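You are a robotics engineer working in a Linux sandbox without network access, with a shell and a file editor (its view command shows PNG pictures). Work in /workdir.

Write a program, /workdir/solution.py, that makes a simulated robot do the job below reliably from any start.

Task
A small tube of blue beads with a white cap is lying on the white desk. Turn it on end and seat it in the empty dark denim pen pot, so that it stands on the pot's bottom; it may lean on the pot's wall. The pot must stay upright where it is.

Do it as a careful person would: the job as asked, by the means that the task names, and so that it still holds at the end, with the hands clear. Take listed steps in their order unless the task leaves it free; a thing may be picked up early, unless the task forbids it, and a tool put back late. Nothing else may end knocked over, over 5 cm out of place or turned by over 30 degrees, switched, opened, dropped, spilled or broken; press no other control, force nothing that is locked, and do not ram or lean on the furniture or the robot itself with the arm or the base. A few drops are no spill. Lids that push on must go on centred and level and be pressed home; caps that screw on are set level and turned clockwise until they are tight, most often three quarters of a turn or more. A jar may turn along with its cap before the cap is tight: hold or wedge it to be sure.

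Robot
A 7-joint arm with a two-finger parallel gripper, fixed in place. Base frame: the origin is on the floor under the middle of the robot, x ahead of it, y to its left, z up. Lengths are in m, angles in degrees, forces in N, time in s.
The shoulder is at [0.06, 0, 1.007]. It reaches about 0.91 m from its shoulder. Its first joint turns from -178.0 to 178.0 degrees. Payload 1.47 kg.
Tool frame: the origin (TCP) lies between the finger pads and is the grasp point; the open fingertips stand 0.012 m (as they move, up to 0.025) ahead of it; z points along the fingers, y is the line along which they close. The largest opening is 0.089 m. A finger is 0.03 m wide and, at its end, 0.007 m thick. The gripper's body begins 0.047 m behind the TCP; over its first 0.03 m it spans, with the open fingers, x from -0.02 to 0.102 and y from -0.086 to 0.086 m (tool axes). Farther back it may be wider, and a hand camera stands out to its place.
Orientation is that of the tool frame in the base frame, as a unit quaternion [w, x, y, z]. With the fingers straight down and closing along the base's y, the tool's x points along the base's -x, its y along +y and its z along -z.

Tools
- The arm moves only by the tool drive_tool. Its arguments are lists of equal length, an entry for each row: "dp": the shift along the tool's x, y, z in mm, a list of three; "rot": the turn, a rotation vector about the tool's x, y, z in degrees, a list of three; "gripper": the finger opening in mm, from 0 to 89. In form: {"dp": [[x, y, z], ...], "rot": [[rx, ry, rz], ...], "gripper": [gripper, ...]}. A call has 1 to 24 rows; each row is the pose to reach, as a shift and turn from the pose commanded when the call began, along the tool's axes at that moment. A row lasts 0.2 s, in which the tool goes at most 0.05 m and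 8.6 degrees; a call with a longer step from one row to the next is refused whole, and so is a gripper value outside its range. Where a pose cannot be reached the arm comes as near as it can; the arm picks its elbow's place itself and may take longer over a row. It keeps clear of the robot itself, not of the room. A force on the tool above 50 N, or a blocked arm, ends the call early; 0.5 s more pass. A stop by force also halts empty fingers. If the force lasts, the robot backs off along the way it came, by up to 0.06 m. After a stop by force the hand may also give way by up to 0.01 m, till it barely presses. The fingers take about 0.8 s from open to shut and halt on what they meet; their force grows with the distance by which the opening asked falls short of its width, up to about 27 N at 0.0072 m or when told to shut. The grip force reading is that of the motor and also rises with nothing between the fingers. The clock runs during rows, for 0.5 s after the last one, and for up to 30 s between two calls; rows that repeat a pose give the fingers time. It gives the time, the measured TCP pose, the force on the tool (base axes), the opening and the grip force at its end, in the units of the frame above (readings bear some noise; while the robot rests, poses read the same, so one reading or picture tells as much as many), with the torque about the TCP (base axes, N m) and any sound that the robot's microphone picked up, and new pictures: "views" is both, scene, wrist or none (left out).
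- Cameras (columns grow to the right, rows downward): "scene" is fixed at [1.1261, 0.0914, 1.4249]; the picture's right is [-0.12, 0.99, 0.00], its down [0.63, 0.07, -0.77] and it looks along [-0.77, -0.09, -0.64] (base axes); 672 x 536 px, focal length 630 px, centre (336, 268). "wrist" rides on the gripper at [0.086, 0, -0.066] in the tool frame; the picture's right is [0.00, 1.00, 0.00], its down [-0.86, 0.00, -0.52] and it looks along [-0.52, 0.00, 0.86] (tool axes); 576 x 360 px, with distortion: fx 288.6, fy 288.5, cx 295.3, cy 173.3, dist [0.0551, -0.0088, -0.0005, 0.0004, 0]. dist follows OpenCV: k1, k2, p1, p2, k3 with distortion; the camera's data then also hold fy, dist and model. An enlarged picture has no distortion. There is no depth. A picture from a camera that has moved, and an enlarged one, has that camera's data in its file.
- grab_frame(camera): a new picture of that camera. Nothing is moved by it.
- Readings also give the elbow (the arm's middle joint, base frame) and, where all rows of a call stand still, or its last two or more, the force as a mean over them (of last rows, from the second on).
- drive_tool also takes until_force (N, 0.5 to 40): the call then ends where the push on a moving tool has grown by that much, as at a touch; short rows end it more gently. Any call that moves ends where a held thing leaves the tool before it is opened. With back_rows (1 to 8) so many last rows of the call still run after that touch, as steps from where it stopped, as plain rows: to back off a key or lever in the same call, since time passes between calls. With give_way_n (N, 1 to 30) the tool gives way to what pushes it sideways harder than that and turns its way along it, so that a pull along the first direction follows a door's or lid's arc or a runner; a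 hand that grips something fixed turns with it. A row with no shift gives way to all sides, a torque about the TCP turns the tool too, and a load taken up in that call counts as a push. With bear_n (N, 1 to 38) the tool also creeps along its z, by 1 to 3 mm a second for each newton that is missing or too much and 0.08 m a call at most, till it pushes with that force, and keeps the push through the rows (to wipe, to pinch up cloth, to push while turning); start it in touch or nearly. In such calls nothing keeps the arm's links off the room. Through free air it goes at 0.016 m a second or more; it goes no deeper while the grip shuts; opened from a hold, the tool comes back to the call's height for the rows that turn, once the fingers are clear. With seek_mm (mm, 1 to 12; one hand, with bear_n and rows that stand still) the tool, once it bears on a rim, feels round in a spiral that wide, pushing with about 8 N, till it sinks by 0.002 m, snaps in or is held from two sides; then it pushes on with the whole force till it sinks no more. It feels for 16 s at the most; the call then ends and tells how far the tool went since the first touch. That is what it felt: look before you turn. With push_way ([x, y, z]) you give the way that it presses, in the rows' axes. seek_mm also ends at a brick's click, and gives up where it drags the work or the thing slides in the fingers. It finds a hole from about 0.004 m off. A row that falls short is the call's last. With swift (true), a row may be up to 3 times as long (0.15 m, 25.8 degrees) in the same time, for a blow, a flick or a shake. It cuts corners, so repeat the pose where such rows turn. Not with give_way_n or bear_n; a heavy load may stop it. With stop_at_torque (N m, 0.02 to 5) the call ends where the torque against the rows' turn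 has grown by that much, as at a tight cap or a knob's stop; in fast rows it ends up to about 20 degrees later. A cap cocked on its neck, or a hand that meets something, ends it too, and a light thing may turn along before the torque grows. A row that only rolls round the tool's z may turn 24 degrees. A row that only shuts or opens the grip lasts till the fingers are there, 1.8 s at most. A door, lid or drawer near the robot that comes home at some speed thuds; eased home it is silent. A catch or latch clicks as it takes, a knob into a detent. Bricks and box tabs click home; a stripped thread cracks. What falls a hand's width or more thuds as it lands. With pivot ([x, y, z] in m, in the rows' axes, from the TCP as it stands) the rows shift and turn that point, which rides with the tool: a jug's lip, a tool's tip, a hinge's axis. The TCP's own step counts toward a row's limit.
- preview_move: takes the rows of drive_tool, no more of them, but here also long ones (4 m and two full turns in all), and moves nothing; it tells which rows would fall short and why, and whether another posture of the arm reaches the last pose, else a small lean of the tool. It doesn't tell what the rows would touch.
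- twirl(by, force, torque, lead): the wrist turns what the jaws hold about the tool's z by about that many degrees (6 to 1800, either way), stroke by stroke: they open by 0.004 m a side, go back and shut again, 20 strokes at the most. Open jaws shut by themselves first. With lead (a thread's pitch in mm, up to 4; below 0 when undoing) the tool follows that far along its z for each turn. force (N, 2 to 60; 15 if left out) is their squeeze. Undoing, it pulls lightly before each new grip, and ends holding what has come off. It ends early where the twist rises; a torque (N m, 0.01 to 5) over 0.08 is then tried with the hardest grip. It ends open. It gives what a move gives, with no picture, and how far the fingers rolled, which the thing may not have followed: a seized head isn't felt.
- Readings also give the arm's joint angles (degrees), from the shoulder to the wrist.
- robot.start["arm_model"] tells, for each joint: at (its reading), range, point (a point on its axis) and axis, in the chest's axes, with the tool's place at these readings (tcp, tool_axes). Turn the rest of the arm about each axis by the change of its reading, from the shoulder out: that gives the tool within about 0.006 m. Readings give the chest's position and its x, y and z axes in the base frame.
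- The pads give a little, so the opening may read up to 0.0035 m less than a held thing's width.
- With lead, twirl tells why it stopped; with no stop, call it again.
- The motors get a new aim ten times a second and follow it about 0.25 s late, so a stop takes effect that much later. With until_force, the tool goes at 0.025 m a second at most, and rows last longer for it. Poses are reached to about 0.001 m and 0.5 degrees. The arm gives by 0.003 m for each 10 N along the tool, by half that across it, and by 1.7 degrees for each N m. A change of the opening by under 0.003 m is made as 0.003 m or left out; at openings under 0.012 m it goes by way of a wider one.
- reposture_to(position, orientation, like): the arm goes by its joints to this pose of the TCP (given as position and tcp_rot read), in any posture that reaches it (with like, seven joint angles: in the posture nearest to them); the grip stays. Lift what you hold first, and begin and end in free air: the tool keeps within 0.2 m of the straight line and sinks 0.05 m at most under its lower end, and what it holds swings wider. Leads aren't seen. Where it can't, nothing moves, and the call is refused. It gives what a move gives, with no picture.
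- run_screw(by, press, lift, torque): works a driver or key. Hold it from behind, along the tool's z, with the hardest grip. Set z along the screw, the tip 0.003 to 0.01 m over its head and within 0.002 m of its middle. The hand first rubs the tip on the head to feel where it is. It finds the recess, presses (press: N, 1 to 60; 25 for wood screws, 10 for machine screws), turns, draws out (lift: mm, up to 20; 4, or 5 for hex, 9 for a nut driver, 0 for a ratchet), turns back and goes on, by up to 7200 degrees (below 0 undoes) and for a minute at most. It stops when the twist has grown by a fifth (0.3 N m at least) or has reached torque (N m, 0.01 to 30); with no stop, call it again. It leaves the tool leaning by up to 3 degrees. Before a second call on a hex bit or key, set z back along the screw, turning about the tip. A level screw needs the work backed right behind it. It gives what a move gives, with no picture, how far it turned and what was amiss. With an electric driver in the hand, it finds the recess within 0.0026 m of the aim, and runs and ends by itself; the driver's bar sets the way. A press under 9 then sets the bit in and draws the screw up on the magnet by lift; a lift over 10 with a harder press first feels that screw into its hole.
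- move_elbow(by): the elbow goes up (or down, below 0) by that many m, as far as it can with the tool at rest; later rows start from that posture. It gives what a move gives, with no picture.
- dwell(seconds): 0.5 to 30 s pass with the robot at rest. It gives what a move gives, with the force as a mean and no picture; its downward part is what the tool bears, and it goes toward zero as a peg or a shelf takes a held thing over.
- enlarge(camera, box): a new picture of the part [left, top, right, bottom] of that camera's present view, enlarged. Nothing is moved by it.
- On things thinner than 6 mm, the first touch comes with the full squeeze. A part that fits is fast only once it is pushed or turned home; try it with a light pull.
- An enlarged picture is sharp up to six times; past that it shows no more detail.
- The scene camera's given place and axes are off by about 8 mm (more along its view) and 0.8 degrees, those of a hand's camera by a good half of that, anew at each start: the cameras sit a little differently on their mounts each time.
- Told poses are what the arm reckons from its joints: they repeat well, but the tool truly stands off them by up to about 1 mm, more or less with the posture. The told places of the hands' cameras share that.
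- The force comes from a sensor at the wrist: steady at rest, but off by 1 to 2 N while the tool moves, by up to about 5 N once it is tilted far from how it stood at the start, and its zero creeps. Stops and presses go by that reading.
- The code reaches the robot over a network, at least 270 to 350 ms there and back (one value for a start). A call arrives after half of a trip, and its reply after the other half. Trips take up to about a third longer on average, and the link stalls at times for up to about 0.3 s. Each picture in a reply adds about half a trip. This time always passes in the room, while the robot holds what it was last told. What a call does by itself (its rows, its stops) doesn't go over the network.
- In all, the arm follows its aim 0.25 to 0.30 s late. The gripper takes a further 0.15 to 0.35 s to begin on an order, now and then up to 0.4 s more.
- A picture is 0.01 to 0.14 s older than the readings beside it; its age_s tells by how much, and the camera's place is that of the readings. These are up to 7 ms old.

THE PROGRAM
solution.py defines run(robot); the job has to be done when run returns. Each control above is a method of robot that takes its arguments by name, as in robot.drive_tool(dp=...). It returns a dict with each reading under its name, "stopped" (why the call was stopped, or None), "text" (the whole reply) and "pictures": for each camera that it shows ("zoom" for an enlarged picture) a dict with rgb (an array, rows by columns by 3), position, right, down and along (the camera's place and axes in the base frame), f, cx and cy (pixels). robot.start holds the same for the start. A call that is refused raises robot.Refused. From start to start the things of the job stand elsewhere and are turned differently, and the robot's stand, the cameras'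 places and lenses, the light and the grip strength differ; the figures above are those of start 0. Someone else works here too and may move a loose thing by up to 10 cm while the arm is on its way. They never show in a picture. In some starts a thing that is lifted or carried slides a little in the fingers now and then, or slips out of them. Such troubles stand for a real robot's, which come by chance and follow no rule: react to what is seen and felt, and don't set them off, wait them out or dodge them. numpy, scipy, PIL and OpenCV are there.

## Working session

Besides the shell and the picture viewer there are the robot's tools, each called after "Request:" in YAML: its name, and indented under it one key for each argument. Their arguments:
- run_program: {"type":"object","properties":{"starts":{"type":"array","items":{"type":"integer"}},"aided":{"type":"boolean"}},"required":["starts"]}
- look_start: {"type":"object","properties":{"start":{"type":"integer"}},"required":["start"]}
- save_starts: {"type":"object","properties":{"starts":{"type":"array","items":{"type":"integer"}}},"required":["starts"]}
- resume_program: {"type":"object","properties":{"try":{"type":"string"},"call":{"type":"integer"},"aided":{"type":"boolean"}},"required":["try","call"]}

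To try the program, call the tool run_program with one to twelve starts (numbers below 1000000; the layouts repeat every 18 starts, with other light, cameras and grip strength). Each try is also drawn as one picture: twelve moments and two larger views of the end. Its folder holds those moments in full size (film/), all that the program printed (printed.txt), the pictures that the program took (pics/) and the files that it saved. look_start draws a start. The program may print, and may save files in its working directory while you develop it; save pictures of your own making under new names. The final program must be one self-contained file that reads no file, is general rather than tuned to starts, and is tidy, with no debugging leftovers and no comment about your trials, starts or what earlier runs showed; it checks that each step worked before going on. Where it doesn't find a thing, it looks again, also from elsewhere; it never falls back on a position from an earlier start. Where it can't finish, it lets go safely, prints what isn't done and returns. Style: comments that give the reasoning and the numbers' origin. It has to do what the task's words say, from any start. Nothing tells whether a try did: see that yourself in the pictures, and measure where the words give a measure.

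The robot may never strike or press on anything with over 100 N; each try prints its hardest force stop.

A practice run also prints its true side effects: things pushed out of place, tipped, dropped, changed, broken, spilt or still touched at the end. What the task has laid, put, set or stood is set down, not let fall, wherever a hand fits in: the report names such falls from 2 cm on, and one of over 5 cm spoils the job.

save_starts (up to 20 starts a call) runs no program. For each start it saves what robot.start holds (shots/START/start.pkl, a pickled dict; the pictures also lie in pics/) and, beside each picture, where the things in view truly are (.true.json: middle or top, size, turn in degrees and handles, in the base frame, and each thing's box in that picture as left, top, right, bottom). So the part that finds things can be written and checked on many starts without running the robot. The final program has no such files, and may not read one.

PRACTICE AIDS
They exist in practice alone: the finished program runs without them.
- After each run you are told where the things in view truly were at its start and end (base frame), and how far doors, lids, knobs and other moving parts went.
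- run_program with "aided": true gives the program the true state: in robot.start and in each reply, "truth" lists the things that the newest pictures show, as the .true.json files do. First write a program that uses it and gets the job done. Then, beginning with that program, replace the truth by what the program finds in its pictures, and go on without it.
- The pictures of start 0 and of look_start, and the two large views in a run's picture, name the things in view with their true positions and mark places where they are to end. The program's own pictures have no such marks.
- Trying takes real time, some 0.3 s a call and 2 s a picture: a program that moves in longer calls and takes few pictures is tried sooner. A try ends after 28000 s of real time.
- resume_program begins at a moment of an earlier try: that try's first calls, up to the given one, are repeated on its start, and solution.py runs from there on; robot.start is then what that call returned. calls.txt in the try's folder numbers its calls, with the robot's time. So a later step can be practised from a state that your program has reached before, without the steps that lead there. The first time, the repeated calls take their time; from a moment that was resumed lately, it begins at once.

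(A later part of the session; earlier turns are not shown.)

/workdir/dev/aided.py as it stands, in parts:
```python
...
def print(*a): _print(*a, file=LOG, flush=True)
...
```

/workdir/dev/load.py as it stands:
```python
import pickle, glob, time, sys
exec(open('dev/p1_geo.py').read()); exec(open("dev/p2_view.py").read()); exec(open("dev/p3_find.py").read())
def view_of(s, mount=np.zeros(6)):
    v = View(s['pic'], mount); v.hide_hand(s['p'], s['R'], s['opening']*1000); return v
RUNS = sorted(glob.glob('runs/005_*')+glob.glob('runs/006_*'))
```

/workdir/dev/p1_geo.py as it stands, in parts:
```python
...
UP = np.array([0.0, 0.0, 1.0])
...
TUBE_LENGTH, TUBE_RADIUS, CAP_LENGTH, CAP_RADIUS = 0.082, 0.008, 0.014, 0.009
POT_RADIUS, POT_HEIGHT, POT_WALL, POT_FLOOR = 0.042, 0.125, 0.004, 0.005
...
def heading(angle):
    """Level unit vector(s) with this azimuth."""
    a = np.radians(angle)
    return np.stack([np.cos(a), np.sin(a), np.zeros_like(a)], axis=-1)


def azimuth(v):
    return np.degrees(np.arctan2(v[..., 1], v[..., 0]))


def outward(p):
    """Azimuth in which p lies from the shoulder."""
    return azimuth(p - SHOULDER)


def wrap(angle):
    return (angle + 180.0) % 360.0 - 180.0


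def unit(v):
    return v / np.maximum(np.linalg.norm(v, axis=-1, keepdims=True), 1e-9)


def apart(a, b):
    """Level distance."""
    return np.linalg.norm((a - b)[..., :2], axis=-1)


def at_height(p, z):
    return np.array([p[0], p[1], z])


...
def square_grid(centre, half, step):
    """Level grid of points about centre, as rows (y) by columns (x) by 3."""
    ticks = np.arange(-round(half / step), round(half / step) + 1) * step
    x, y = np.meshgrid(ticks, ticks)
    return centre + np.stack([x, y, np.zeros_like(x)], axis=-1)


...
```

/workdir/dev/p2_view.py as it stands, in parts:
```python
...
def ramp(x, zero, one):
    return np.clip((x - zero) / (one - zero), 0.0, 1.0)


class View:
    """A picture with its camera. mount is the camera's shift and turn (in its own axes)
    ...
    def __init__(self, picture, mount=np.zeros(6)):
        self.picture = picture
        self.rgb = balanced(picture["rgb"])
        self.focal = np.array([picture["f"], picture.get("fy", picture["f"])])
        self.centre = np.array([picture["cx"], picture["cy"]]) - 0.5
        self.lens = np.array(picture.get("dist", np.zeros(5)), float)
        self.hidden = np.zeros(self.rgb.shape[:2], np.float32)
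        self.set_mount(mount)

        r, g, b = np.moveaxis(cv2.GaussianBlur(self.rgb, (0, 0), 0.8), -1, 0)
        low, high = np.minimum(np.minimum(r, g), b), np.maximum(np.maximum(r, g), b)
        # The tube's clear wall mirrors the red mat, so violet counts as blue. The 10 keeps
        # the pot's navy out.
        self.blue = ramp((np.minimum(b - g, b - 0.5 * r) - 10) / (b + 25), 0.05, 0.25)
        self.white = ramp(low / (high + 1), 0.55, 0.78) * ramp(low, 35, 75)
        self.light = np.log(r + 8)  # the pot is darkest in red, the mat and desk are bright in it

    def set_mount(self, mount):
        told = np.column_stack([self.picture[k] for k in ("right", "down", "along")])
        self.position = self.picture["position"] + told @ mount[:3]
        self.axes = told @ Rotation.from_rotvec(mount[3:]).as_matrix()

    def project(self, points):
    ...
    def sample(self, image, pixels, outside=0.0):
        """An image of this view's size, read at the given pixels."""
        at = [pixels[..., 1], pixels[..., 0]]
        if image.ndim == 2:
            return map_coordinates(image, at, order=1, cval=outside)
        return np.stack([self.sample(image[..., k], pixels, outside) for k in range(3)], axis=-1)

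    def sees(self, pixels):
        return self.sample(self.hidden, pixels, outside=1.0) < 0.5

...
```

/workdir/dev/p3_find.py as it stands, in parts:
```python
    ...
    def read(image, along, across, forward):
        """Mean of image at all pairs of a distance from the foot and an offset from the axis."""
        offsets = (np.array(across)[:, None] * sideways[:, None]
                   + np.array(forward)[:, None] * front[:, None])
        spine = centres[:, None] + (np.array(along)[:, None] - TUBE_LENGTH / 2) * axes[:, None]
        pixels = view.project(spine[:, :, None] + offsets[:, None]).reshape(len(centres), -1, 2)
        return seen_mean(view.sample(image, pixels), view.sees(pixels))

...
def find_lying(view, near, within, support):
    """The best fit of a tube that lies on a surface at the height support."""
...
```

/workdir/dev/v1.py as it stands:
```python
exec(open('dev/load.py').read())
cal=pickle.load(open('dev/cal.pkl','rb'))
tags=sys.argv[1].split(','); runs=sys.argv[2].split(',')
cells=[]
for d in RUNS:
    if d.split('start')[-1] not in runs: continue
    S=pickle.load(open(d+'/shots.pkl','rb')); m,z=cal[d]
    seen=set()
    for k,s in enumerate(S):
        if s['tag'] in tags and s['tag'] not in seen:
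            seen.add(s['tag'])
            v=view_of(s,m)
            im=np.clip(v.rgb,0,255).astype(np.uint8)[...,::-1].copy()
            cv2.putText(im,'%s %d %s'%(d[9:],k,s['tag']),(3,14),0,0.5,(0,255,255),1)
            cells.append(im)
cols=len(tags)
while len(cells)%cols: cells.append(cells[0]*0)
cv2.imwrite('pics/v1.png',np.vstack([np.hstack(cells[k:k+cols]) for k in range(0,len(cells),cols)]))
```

View /workdir/pics/v1.png

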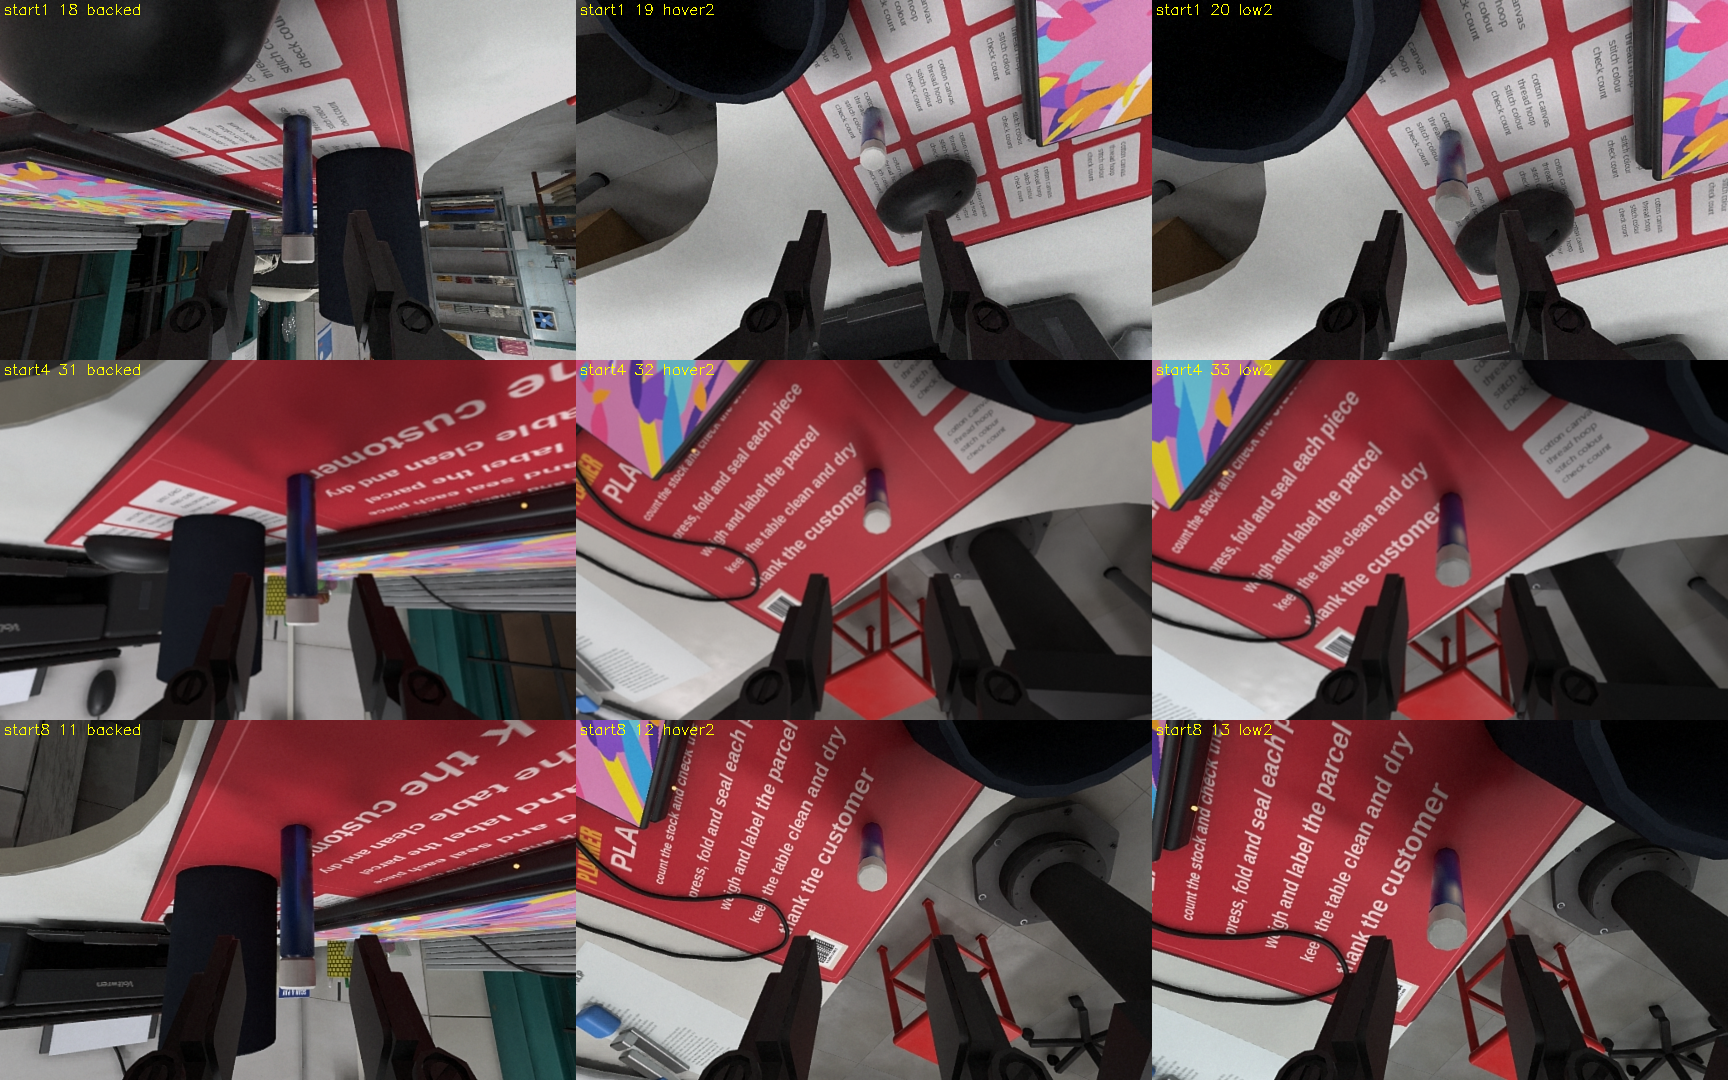

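```bash
cd /workdir; cat > dev/v2.py <<'EOF'
exec(open('dev/load.py').read())
cal=pickle.load(open('dev/cal.pkl','rb'))
tags=sys.argv[1].split(',')
cells=[]
for d in RUNS:
    if 'start17' in d: continue
    S=pickle.load(open(d+'/shots.pkl','rb')); m,z=cal[d]
    seen=set()
    for k,s in enumerate(S):
        if s['tag'] in tags and s['tag'] not in seen and s['tube'] is not None:
            seen.add(s['tag'])
            v=view_of(s,m)
            u=v.project(s['tube'][0])+[0,10]
            H=60
            def crop(a): 
                return cv2.resize(cv2.getRectSubPix(a.astype(np.float32),(60,2*H),tuple(map(float,u))),None,fx=1.6,fy=1.6)
            im=crop(np.clip(v.rgb*1.3,0,255)[...,::-1].copy())
            mm=crop(np.dstack([v.blue*255,v.white*255,0*v.white]))
            c=np.hstack([im,mm]).astype(np.uint8)
            cv2.putText(c,'%s %d'%(d[14:],k),(3,14),0,0.5,(0,255,255),1)
            cells.append(c)
cols=8
while len(cells)%cols: cells.append(cells[0]*0)
cv2.imwrite('pics/v2.png',np.vstack([np.hstack(cells[k:k+cols]) for k in range(0,len(cells),cols)]))
EOF
python3 dev/v2.py hover2,low2
cat > dev/v3.py <<'EOF'
exec(open('dev/load.py').read())
cal=pickle.load(open('dev/cal.pkl','rb'))
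cells=[]
for a in sys.argv[1:]:
    st,k=a.split(':'); k=int(k)
    d=[d for d in RUNS if d.endswith('start'+st)][0]
    s=pickle.load(open(d+'/shots.pkl','rb'))[k]; m,z=cal[d]
    v=view_of(s,m)
    im=np.clip(v.rgb*1.2,0,255).astype(np.uint8)[...,::-1].copy()
    im[v.hidden>0]//=2
    c,yaw,tilt=s['tube']
    t=find_lying(v,c+[0.02,0.02,0],0.2,z)
    for cc,ax,col in ((c,heading(yaw+90),(0,255,0)),(t.centre,t.axis,(0,255,255))):
        e=v.project(np.array([cc-ax*0.041,cc+ax*0.041])).astype(int)
        cv2.line(im,tuple(e[0]),tuple(e[1]),col,1); cv2.circle(im,tuple(e[1]),4,col,1)
    cv2.putText(im,'%s %d %s %.2f'%(d[9:],k,s['tag'],t.score),(3,14),0,0.5,(0,255,255),1)
    cells.append(im)
cols=3
while len(cells)%cols: cells.append(cells[0]*0)
cv2.imwrite('pics/v3.png',np.vstack([np.hstack(cells[k:k+cols]) for k in range(0,len(cells),cols)]))
EOF
python3 dev/v3.py 1:4 1:5 10:5 10:7 12:5 3:5
```

```text
(no output)
```

View /workdir/pics/v2.png

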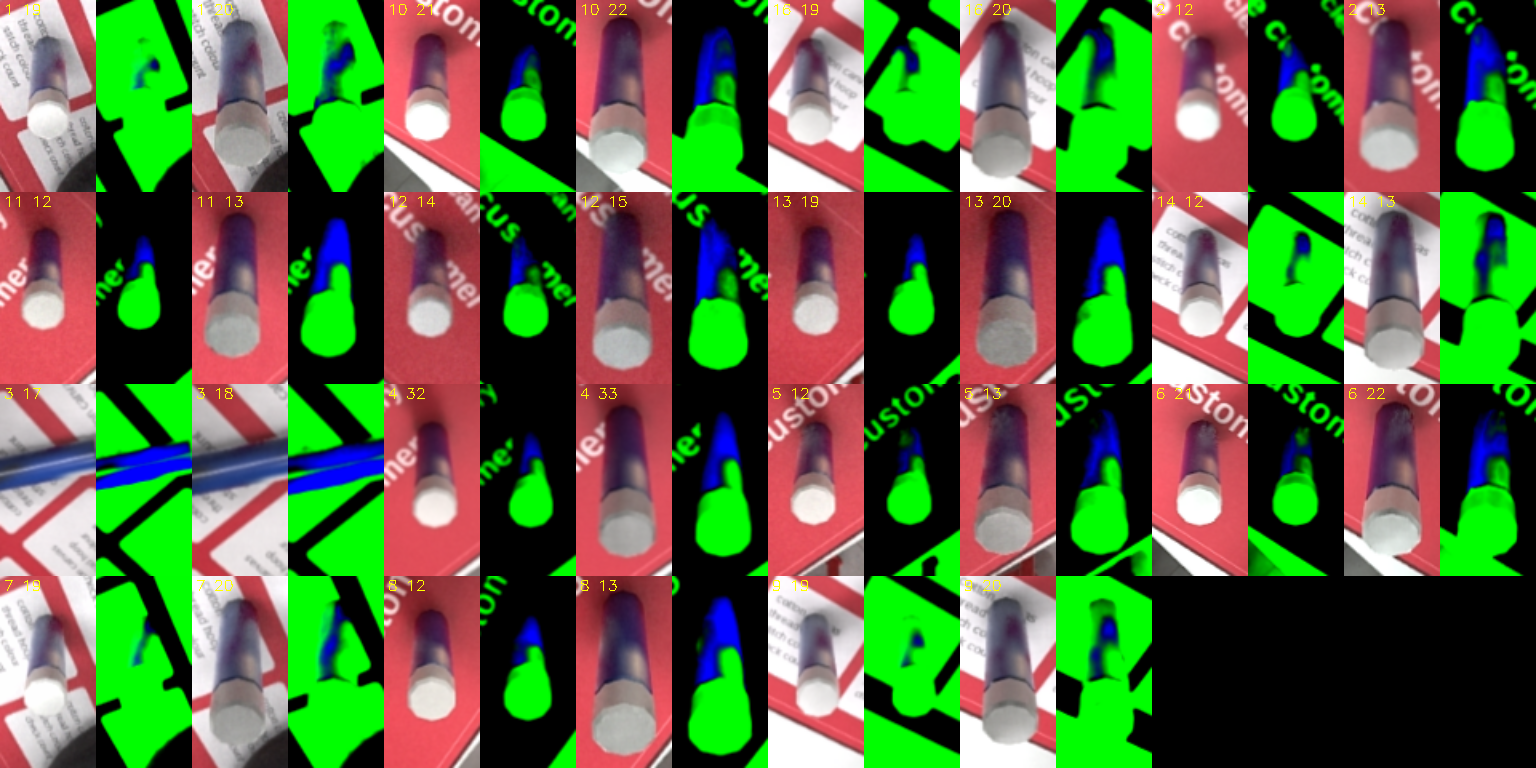

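View /workdir/pics/v3.png

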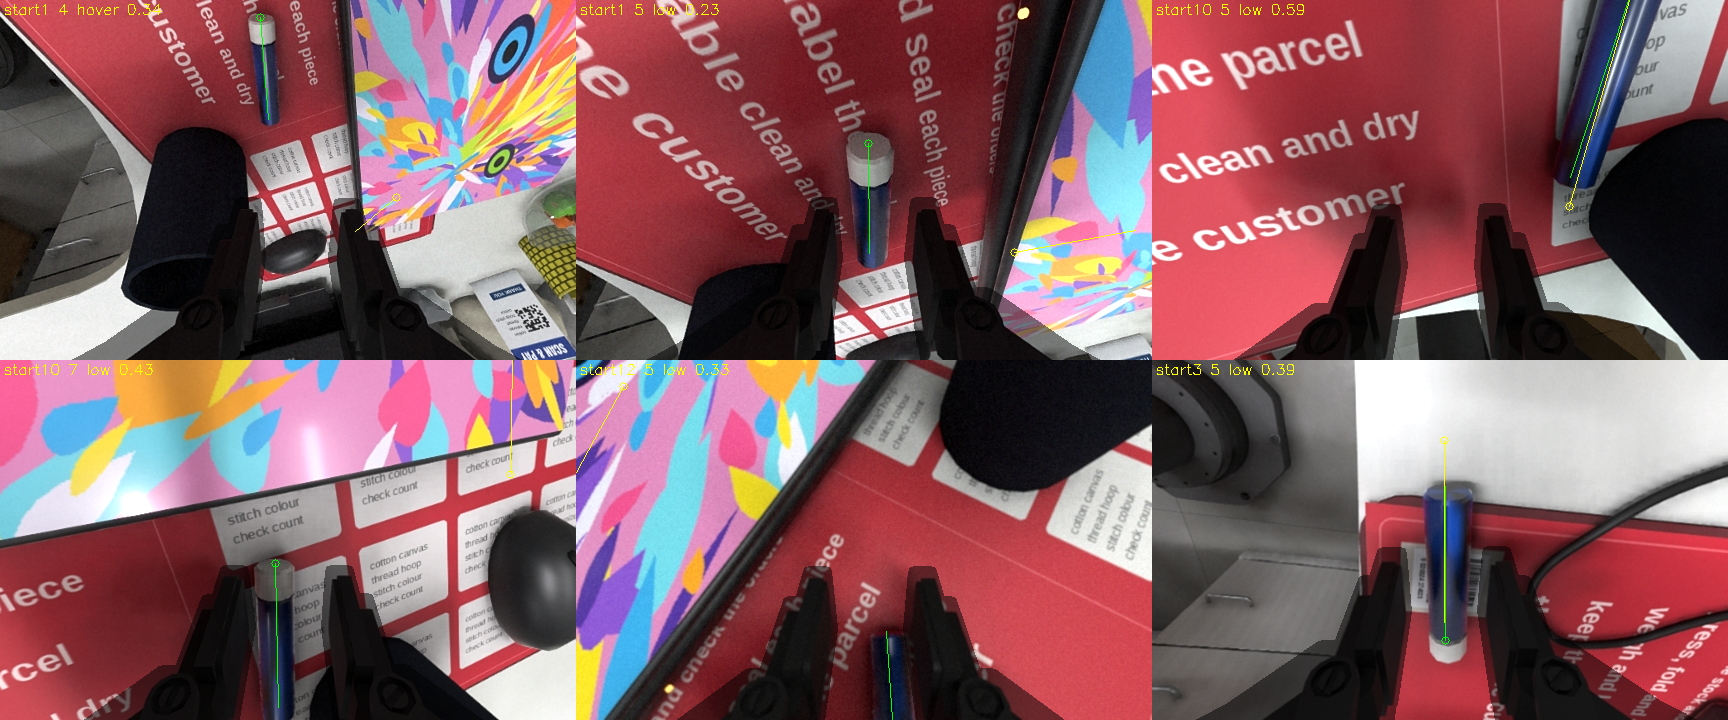

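```bash
cd /workdir; cp dev/p3_find.py dev/p3_old.py; cat > dev/p3_find.py <<'EOF'


# ---------------------------------------------------------------- finding the things

Tube = namedtuple("Tube", "centre axis score")  # axis points from the foot to the cap


def climb(score, start, steps, rounds):
    """Grid search about start, with the steps halved in each round. Gives (best, its score)."""
    offsets = np.array(list(itertools.product((0, -1, 1, -2, 2), repeat=len(start))))
    best = np.array(start, float)
    for k in range(rounds):
        trials = best + offsets * np.array(steps) / 2 ** k
        scores = score(trials)
        best = trials[np.argmax(scores)]
    return best, scores.max()


def seen_mean(values, seen, unseen=0.0):
    """Mean over the samples in view (last axis). Where under 60 % of them are, the missing
    ones count as unseen."""
    missing = np.maximum(0.6 * seen.shape[-1] - seen.sum(axis=-1), 0)
    return ((values * seen).sum(axis=-1) + unseen * missing) / (seen.sum(axis=-1) + missing)


def cylinder_outline(view, feet, axes, length, radius, arc, side, covered=None):
    """Pixels round the outlines of cylinders: arc of them at each end and side along each
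    side. The end covered (0 or 1), if any, runs into something else, which hides its face."""
    to_camera = view.position - feet
    level = (to_camera * axes).sum(axis=-1, keepdims=True)
    off_axis = to_camera - level * axes
    front = unit(off_axis)
    sideways = np.cross(axes, front)
    graze = np.arccos(radius / np.maximum(np.linalg.norm(off_axis, axis=-1, keepdims=True), radius))
    # An end whose face shows is bounded by its far arc, any other by its near arc.
    t, run = np.linspace(-1, 1, arc), np.linspace(0, 1, side + 2)[1:-1]
    ends = [np.where(shows & (end != covered), np.pi - (np.pi - graze) * t, graze * t)
            for end, shows in enumerate((level < 0, level > length))]
    angle = np.hstack([ends[0], graze + 0 * run, ends[1][:, ::-1], -graze + 0 * run])[..., None]
    along = length * np.concatenate([0 * t, run, 1 + 0 * t, 1 - run])[:, None]
    return view.project(feet[:, None] + along * axes[:, None]
                        + radius * (np.cos(angle) * front[:, None] + np.sin(angle) * sideways[:, None]))


def across_outline(view, image, outline, reach):
    """The image reach px inside and outside an outline, and each sample's weight: the length
    of outline that it stands for, or 0 where it is hidden."""
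    run = np.roll(outline, -1, axis=1) - np.roll(outline, 1, axis=1)
    normal = unit(run[..., ::-1] * [1, -1])
    spokes = outline - outline.mean(axis=1, keepdims=True)
    normal *= np.sign((normal * spokes).sum(axis=(1, 2), keepdims=True))
    inner, outer = outline - reach * normal, outline + reach * normal
    length = np.linalg.norm(run, axis=-1) + 1e-6
    weight = view.sees(inner) * view.sees(outer) * length / length.mean(axis=1, keepdims=True)
    return view.sample(image, inner), view.sample(image, outer), weight


def within_outline(view, image, outline, unseen=0.0):
    """Mean of the image halfway between an outline and its middle."""
    core = (outline + outline.mean(axis=1, keepdims=True)) / 2
    return seen_mean(view.sample(image, core), view.sees(core), unseen)


def in_pixels(view, places, length):
    """How long this length looks at each of the places, but at least the lens's blur."""
    distance = np.linalg.norm(places - view.position, axis=-1)
    return np.maximum(length * view.focal[0] / distance, 1.5)[:, None, None]


def pot_score(view, feet, reach):
    """0 to 1: how well pots standing at feet show as a dark shape with a brighter surround.
    The two sides of the outline are read reach from it."""
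    # 0.5 mm off the radius: the pot has 16 flats.
    outline = cylinder_outline(view, feet, UP[None], POT_HEIGHT, POT_RADIUS - 0.0005, 20, 7)
    inner, outer, weight = across_outline(view, view.light, outline,
                                          in_pixels(view, feet + POT_HEIGHT * UP, reach))
    edge = np.tanh(np.maximum(outer - inner, 0) / 0.8) * darkness(inner)
    return seen_mean(edge, weight) * within_outline(view, darkness(view.light), outline)


def darkness(light):
    return ramp(light, np.log(110), np.log(60))


def find_pot(view, near, within):
    """The best fit of the pot's base at the height of near, and its score."""
    step = 0.006
    feet = square_grid(near, within, step).reshape(-1, 3)
    waist = view.project(feet + 0.6 * POT_HEIGHT * UP)
    feet = feet[view.sample(darkness(view.light), waist) > 0.5]
    if len(feet) == 0:
        return near, 0.0
    foot = feet[np.argmax(pot_score(view, feet, 0.8 * step))]
    for reach in (0.004, 0.002, 0.001):
        foot, best = climb(lambda x: pot_score(view, x, reach), foot, [reach / 2, reach / 2, 0], 2)
    return foot, best


def tube_score(view, centres, axes, reaches):
    """0 to 1: how well tubes at these poses show as a dark bluish bar with a white cap."""
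    feet = centres - TUBE_LENGTH / 2 * axes
    neck = TUBE_LENGTH - CAP_LENGTH
    body = cylinder_outline(view, feet, axes, neck, TUBE_RADIUS, 6, 7, covered=1)
    cap = cylinder_outline(view, feet + neck * axes, axes, CAP_LENGTH, CAP_RADIUS, 6, 2, covered=0)
    bar = brim = 0.0
    for reach in reaches:
        reach = in_pixels(view, centres, reach)
        inner, outer, weight = across_outline(view, view.light, body, reach)
        bar += seen_mean(np.tanh(np.maximum(outer - inner, 0) / 0.5), np.sqrt(weight), 0.3) / len(reaches)
        # On white print only the cap's shading tells it from the ground behind the foot.
        inner, outer, weight = across_outline(view, view.pale, cap, reach)
        brim += seen_mean(np.tanh(np.abs(outer - inner) / 0.2)[:, 6:], weight[:, 6:] > 0, 0.5) / len(reaches)
    blue = within_outline(view, view.blue, body, 0.3)
    white = within_outline(view, view.white, cap, 0.6)
    return bar * ramp(blue, 0.0, 0.5) * (0.2 + 0.8 * white * (0.6 + 0.4 * brim))


def posed(x, standing, desk):
    """Centres and axes of tubes on the desk, from rows of x, y and (if lying) yaw."""
    z = desk + (TUBE_LENGTH / 2 if standing else CAP_RADIUS)
    centres = np.column_stack([x[:, :2], np.full(len(x), z)])
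    return centres, (UP + 0 * centres if standing else heading(x[:, 2]))


def fit_tube(views, start, standing, desk):
    """The tube's pose near start (x, y and, if it lies, yaw). Its score is the mean of the two
    best views, as the pot or the hand may hide it in the others."""
    def scores(x):
        return np.array([tube_score(view, *posed(x, standing, desk), (0.0012, 0.003)) for view in views])

    best, _ = climb(lambda x: scores(x).sum(axis=0), start, [0.003, 0.003, 4.0][:len(start)], 4)
    centres, axes = posed(best[None], standing, desk)
    return Tube(centres[0], axes[0], np.sort(scores(best[None])[:, 0])[-2:].mean())


def find_tube(views, near, within):
    """The best fit of the tube, lying or standing, on the desk about near."""
    fits = [Tube(near, UP, 0.0)]
    places = square_grid(near, within, 0.004).reshape(-1, 3)
    for standing in (False, True):
        centres, _ = posed(places, standing, near[2])
        blue = sum(view.sample(view.blue, view.project(centres)) > 0.4 for view in views)
        trials = places[blue >= min(2, len(views)), :2]
        if not standing:
            trials = np.array([(x, y, yaw) for x, y in trials for yaw in range(0, 360, 10)])
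        if len(trials) == 0:
            continue
        rough = sum(tube_score(view, *posed(trials, standing, near[2]), (0.004,)) for view in views)
        for _ in range(4):
            seed = trials[np.argmax(rough)]
            fits.append(fit_tube(views, seed, standing, near[2]))
            rough[(np.abs(trials - seed) < [0.02, 0.02, 45][:len(seed)]).all(axis=1)] = 0
    return max(fits, key=lambda fit: fit.score)
EOF
python3 - <<'EOF'
import re
s=open('/workdir/dev/p2_view.py').read()
a=s.index("        # The tube's clear wall mirrors"); b=s.index("    def set_mount")
s=s[:a]+'''        # The tube's clear wall mirrors the red mat, so violet counts as blue. The 5 keeps most
        # of the pot's navy out, the limit on green the sky blues of printed things.
        self.blue = ramp((np.minimum(b - g, b - 0.5 * r) - 5) / (b + 25), 0.02, 0.14) * ramp(g, 150, 110)
        self.white = ramp(low / (high + 1), 0.5, 0.72) * ramp(low, 35, 75)
        # Tube and pot are darkest in red, in which the mat and the desk are both bright;
        # the cap stands out best in green.
        self.light, self.pale = np.log(r + 8), np.log(g + 8)

'''+s[b:]
open('/workdir/dev/p2_view.py','w').write(s)
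EOF
cat > dev/c3.py <<'EOF'
exec(open('dev/load.py').read())
import collections
from multiprocessing import Pool
np.set_printoptions(suppress=True, linewidth=200)
cal=pickle.load(open('dev/cal.pkl','rb'))
def work(d):
    P=[];T=[]
    S=pickle.load(open(d+'/shots.pkl','rb'))
    m,z=cal[d]; pot=None; z=0.742; sv=[]
    for k,s in enumerate(S):
        if s['pot'] is not None: pot=s['pot']
        v=view_of(s,m); t0=time.time()
        f,sc=find_pot(v,at_height(pot+[0.02,-0.03,0],z),0.15)
        e=(f-pot)[:2]*1000
        P.append((s['tag'],(np.hypot(*e),sc,abs(e@s['R'][:2,1]),time.time()-t0,d[9:],k)))
        if s['tube'] is None or s['tag'] not in('survey','hover','low','backed','hover2','low2'): continue
        c,yaw,tilt=s['tube']; standing=c[2]>0.77; t0=time.time()
        if not standing and abs(tilt)>10: continue
        def rec(tag,g,other): T.append((tag,(1000*np.linalg.norm(g.centre-c),0 if standing else abs(wrap(azimuth(g.axis)-yaw-90)),g.score,other,time.time()-t0,d[9:],k)))
        if s['tag']=='survey':
            sv.append(v)
            if len(sv)==3:
                for n,vs in (('S3',sv),('S2',sv[:2]),('S2',sv[1:]),('S1',sv[:1]),('S1',sv[1:2]),('S1',sv[2:])):
                    t0=time.time(); g=find_tube(vs,at_height(pot,z),0.3)
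                    ax=heading(yaw+90); fl=fit_tube(vs,np.append((c-0.014*ax)[:2],yaw-90),False,z)
                    rec(n,g,fl.score/g.score)
        else:
            st=np.append(c[:2]+[0.003,-0.002],[] if standing else [yaw+93])
            g=fit_tube([v],st,standing,z)
            o=max(fit_tube([v],st+np.append(0.03*heading(a)[:2],[] if standing else [0]),standing,z).score for a in (azimuth(s['R'][:,1]),azimuth(s['R'][:,1])+180))
            rec(s['tag']+('S' if standing else 'L'),g,o)
    return P,T
R=Pool(8).map(work,[d for d in RUNS if 'start17' not in d])
P=collections.defaultdict(list); T=collections.defaultdict(list)
for p,t in R:
    for a,b in p: P[a].append(b)
    for a,b in t: T[a].append(b)
if 'pot' in sys.argv:
  for tag,r in P.items():
    a=np.array([x[:4] for x in r]); good=a[:,0]<5
    print('pot %-9s n=%d good=%d err med %.1f max %.1f y max %.1f score good min %.2f med %.2f | bad max %.2f t %.2f'%(tag,len(a),good.sum(),np.median(a[good,0]) if good.any() else -1,a[good,0].max(initial=0),a[good,2].max(initial=0),a[good,1].min(initial=1),np.median(a[good,1]) if good.any() else -1,a[~good,1].max(initial=0),a[:,3].mean()))
for tag,r in T.items():
    a=np.array([x[:5] for x in r]); good=(a[:,0]<6)&(a[:,1]<5)
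    print('tube %-8s n=%d good=%d err med %.1f max %.1f yaw max %.1f score good min %.2f med %.2f | bad max %.2f other max %.2f t %.2f'%(tag,len(a),good.sum(),np.median(a[good,0]),a[good,0].max(initial=0),a[good,1].max(initial=0),a[good,2].min(initial=1),np.median(a[good,2]),a[~good,2].max(initial=0),a[:,3].max(),a[:,4].mean()),[(x[5][5:],x[6],round(x[0]),round(x[2],2)) for x,g in zip(r,good) if not g][:5])
EOF
nproc; OMP_NUM_THREADS=1 python3 dev/c3.py pot
```

```text
2
pot start     n=15 good=14 err med 1.5 max 3.5 y max 2.5 score good min 0.75 med 0.85 | bad max 0.87 t 0.20
pot survey    n=45 good=45 err med 1.1 max 3.2 y max 2.7 score good min 0.70 med 0.82 | bad max 0.00 t 0.17
pot hover     n=31 good=24 err med 1.6 max 4.3 y max 3.3 score good min 0.30 med 0.84 | bad max 0.55 t 0.13
pot low       n=31 good=0 err med -1.0 max 0.0 y max 0.0 score good min 1.00 med -1.00 | bad max 0.17 t 0.07
pot closed    n=27 good=0 err med -1.0 max 0.0 y max 0.0 score good min 1.00 med -1.00 | bad max 0.41 t 0.06
pot lifted    n=27 good=19 err med 1.2 max 2.8 y max 1.9 score good min 0.34 med 0.80 | bad max 0.29 t 0.13
pot over      n=24 good=16 err med 2.5 max 3.8 y max 2.4 score good min 0.60 med 0.84 | bad max 0.29 t 0.12
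pot down      n=23 good=3 err med 3.2 max 4.0 y max 2.0 score good min 0.65 med 0.65 | bad max 0.72 t 0.13
pot released  n=23 good=3 err med 4.0 max 4.9 y max 2.6 score good min 0.35 med 0.53 | bad max 0.47 t 0.11
pot backed    n=14 good=9 err med 3.8 max 4.7 y max 2.5 score good min 0.37 med 0.61 | bad max 0.65 t 0.16
pot hover2    n=19 good=13 err med 1.5 max 3.4 y max 2.4 score good min 0.37 med 0.87 | bad max 0.27 t 0.15
pot low2      n=19 good=10 err med 2.1 max 3.8 y max 1.4 score good min 0.16 med 0.48 | bad max 0.28 t 0.12
pot closed2   n=19 good=6 err med 2.6 max 2.9 y max 1.1 score good min 0.40 med 0.42 | bad max 0.22 t 0.11
pot lifted2   n=14 good=8 err med 1.2 max 2.4 y max 2.3 score good min 0.37 med 0.82 | bad max 0.24 t 0.13
pot overpot   n=14 good=14 err med 1.0 max 3.3 y max 2.5 score good min 0.71 med 0.78 | bad max 0.00 t 0.13
pot inpot     n=14 good=14 err med 1.1 max 2.8 y max 2.3 score good min 0.87 med 0.89 | bad max 0.00 t 0.14
pot deep      n=14 good=14 err med 1.3 max 2.1 y max 2.1 score good min 0.93 med 0.95 | bad max 0.00 t 0.13
pot letgo     n=14 good=14 err med 1.3 max 2.1 y max 1.9 score good min 0.89 med 0.95 | bad max 0.00 t 0.13
pot out       n=14 good=14 err med 1.1 max 1.9 y max 1.9 score good min 0.87 med 0.90 | bad max 0.00 t 0.15
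pot end       n=14 good=14 err med 1.0 max 1.9 y max 1.9 score good min 0.72 med 0.83 | bad max 0.00 t 0.13
tube S3       n=15 good=15 err med 1.0 max 3.4 yaw max 1.5 score good min 0.79 med 0.91 | bad max 0.00 other max 0.75 t 10.20 []
tube S2       n=30 good=30 err med 0.9 max 3.4 yaw max 1.5 score good min 0.74 med 0.90 | bad max 0.00 other max 0.75 t 3.63 []
tube S1       n=45 good=45 err med 1.0 max 4.1 yaw max 2.0 score good min 0.57 med 0.91 | bad max 0.00 other max 0.76 t 3.60 []
tube hoverL   n=31 good=31 err med 1.1 max 3.6 yaw max 1.5 score good min 0.71 med 0.89 | bad max 0.00 other max 0.18 t 0.17 []
tube lowL     n=31 good=28 err med 1.3 max 5.3 yaw max 2.0 score good min 0.32 med 0.86 | bad max 0.85 other max 0.19 t 0.16 [('12', 5, 5, np.float64(0.33)), ('13', 5, 6, np.float64(0.77)), ('3', 5, 8, np.float64(0.85))]
tube backedS  n=14 good=11 err med 3.8 max 5.3 yaw max 0.0 score good min 0.67 med 0.89 | bad max 0.83 other max 0.05 t 0.07 [('16', 18, 6, np.float64(0.83)), ('11', 11, 7, np.float64(0.76)), ('9', 18, 6, np.float64(0.79))]
tube hover2S  n=14 good=14 err med 1.0 max 2.4 yaw max 0.0 score good min 0.44 med 0.59 | bad max 0.00 other max 0.00 t 0.06 []
tube low2S    n=14 good=14 err med 1.2 max 3.0 yaw max 0.0 score good min 0.59 med 0.72 | bad max 0.00 other max 0.02 t 0.07 []
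```

```bash
cd /workdir; cat > dev/c4.py <<'EOF'
exec(open('dev/load.py').read())
import json
np.set_printoptions(suppress=True, linewidth=200, precision=3)
for n in range(18):
    st=pickle.load(open('shots/%d/start.pkl'%n,'rb'))
    tr=json.load(open('shots/%d/pics/000_scene.true.json'%n))
    tr=tr if isinstance(tr,list) else tr.get('things',tr)
    pot=[np.array(t['centre']) for t in tr if t['name'].startswith('denim')][0]
    tube=[np.array(t['centre']) for t in tr if t['name'].startswith('tube')]
    v=View(st['pictures']['scene']); t0=time.time()
    f,sc=find_pot(v,np.array([0.5,0,0.74]),0.6); t1=time.time()
    t=find_tube([v],f,0.3)
    tall=[(x['name'][:8],round(x['size'][2],2),round(float(apart(np.array(x['centre']),pot)),2)) for x in tr if 'size' in x and x['centre'][2]+x['size'][2]/2>0.79 and apart(np.array(x['centre']),pot)<0.5 and not x['name'].startswith('denim')]
    print(n,'pot',pot[:2],'az %.0f err %.0f sc %.2f t %.1f'%(outward(pot),1000*apart(f,pot),sc,t1-t0),'| tube err %.0f sc %.2f t %.1f'%(1000*apart(t.centre,tube[0]) if tube else -1,t.score,time.time()-t1),tall)
EOF
python3 dev/c4.py; python3 dev/v1.py overpot,out,end 1,4,8
```

```text
0 pot [ 0.686 -0.085] az -8 err 20 sc 0.90 t 0.3 | tube err 20 sc 0.95 t 0.2 []
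1 pot [0.513 0.417] az 43 err 16 sc 0.89 t 0.2 | tube err 15 sc 0.81 t 0.2 []
2 pot [0.593 0.446] az 40 err 29 sc 0.92 t 0.2 | tube err 23 sc 0.91 t 1.2 []
3 pot [0.495 0.438] az 45 err 13 sc 0.86 t 0.1 | tube err 13 sc 0.91 t 0.7 []
4 pot [0.578 0.371] az 36 err 11 sc 0.88 t 0.3 | tube err 9 sc 0.79 t 0.5 []
5 pot [0.494 0.373] az 41 err 5 sc 0.81 t 0.2 | tube err 8 sc 0.86 t 1.6 []
6 pot [0.568 0.378] az 37 err 20 sc 0.61 t 0.1 | tube err 20 sc 0.95 t 1.4 []
7 pot [0.52  0.422] az 43 err 3 sc 0.57 t 0.2 | tube err 8 sc 0.65 t 0.2 []
8 pot [0.604 0.412] az 37 err 17 sc 0.92 t 0.1 | tube err 16 sc 0.96 t 0.9 []
9 pot [0.52  0.428] az 43 err 9 sc 0.96 t 0.3 | tube err 11 sc 0.64 t 0.5 []
10 pot [0.565 0.364] az 36 err 6 sc 0.90 t 0.1 | tube err 4 sc 0.73 t 0.5 []
11 pot [0.616 0.328] az 31 err 2 sc 0.77 t 0.1 | tube err 1 sc 0.87 t 0.9 []
12 pot [ 0.731 -0.08 ] az -7 err 11 sc 0.85 t 0.2 | tube err 13 sc 0.89 t 1.7 []
13 pot [0.631 0.334] az 30 err 4 sc 0.89 t 0.1 | tube err 3 sc 0.89 t 1.1 []
14 pot [0.505 0.445] az 45 err 11 sc 0.87 t 0.1 | tube err 28 sc 0.40 t 0.3 []
15 pot [0.567 0.341] az 34 err 13 sc 0.88 t 0.2 | tube err 10 sc 0.88 t 1.0 []
16 pot [0.503 0.458] az 46 err 7 sc 0.87 t 0.2 | tube err 8 sc 0.93 t 1.2 []
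17 pot [0.471 0.52 ] az 52 err 7 sc 0.70 t 0.2 | tube err 9 sc 0.78 t 1.6 []
```

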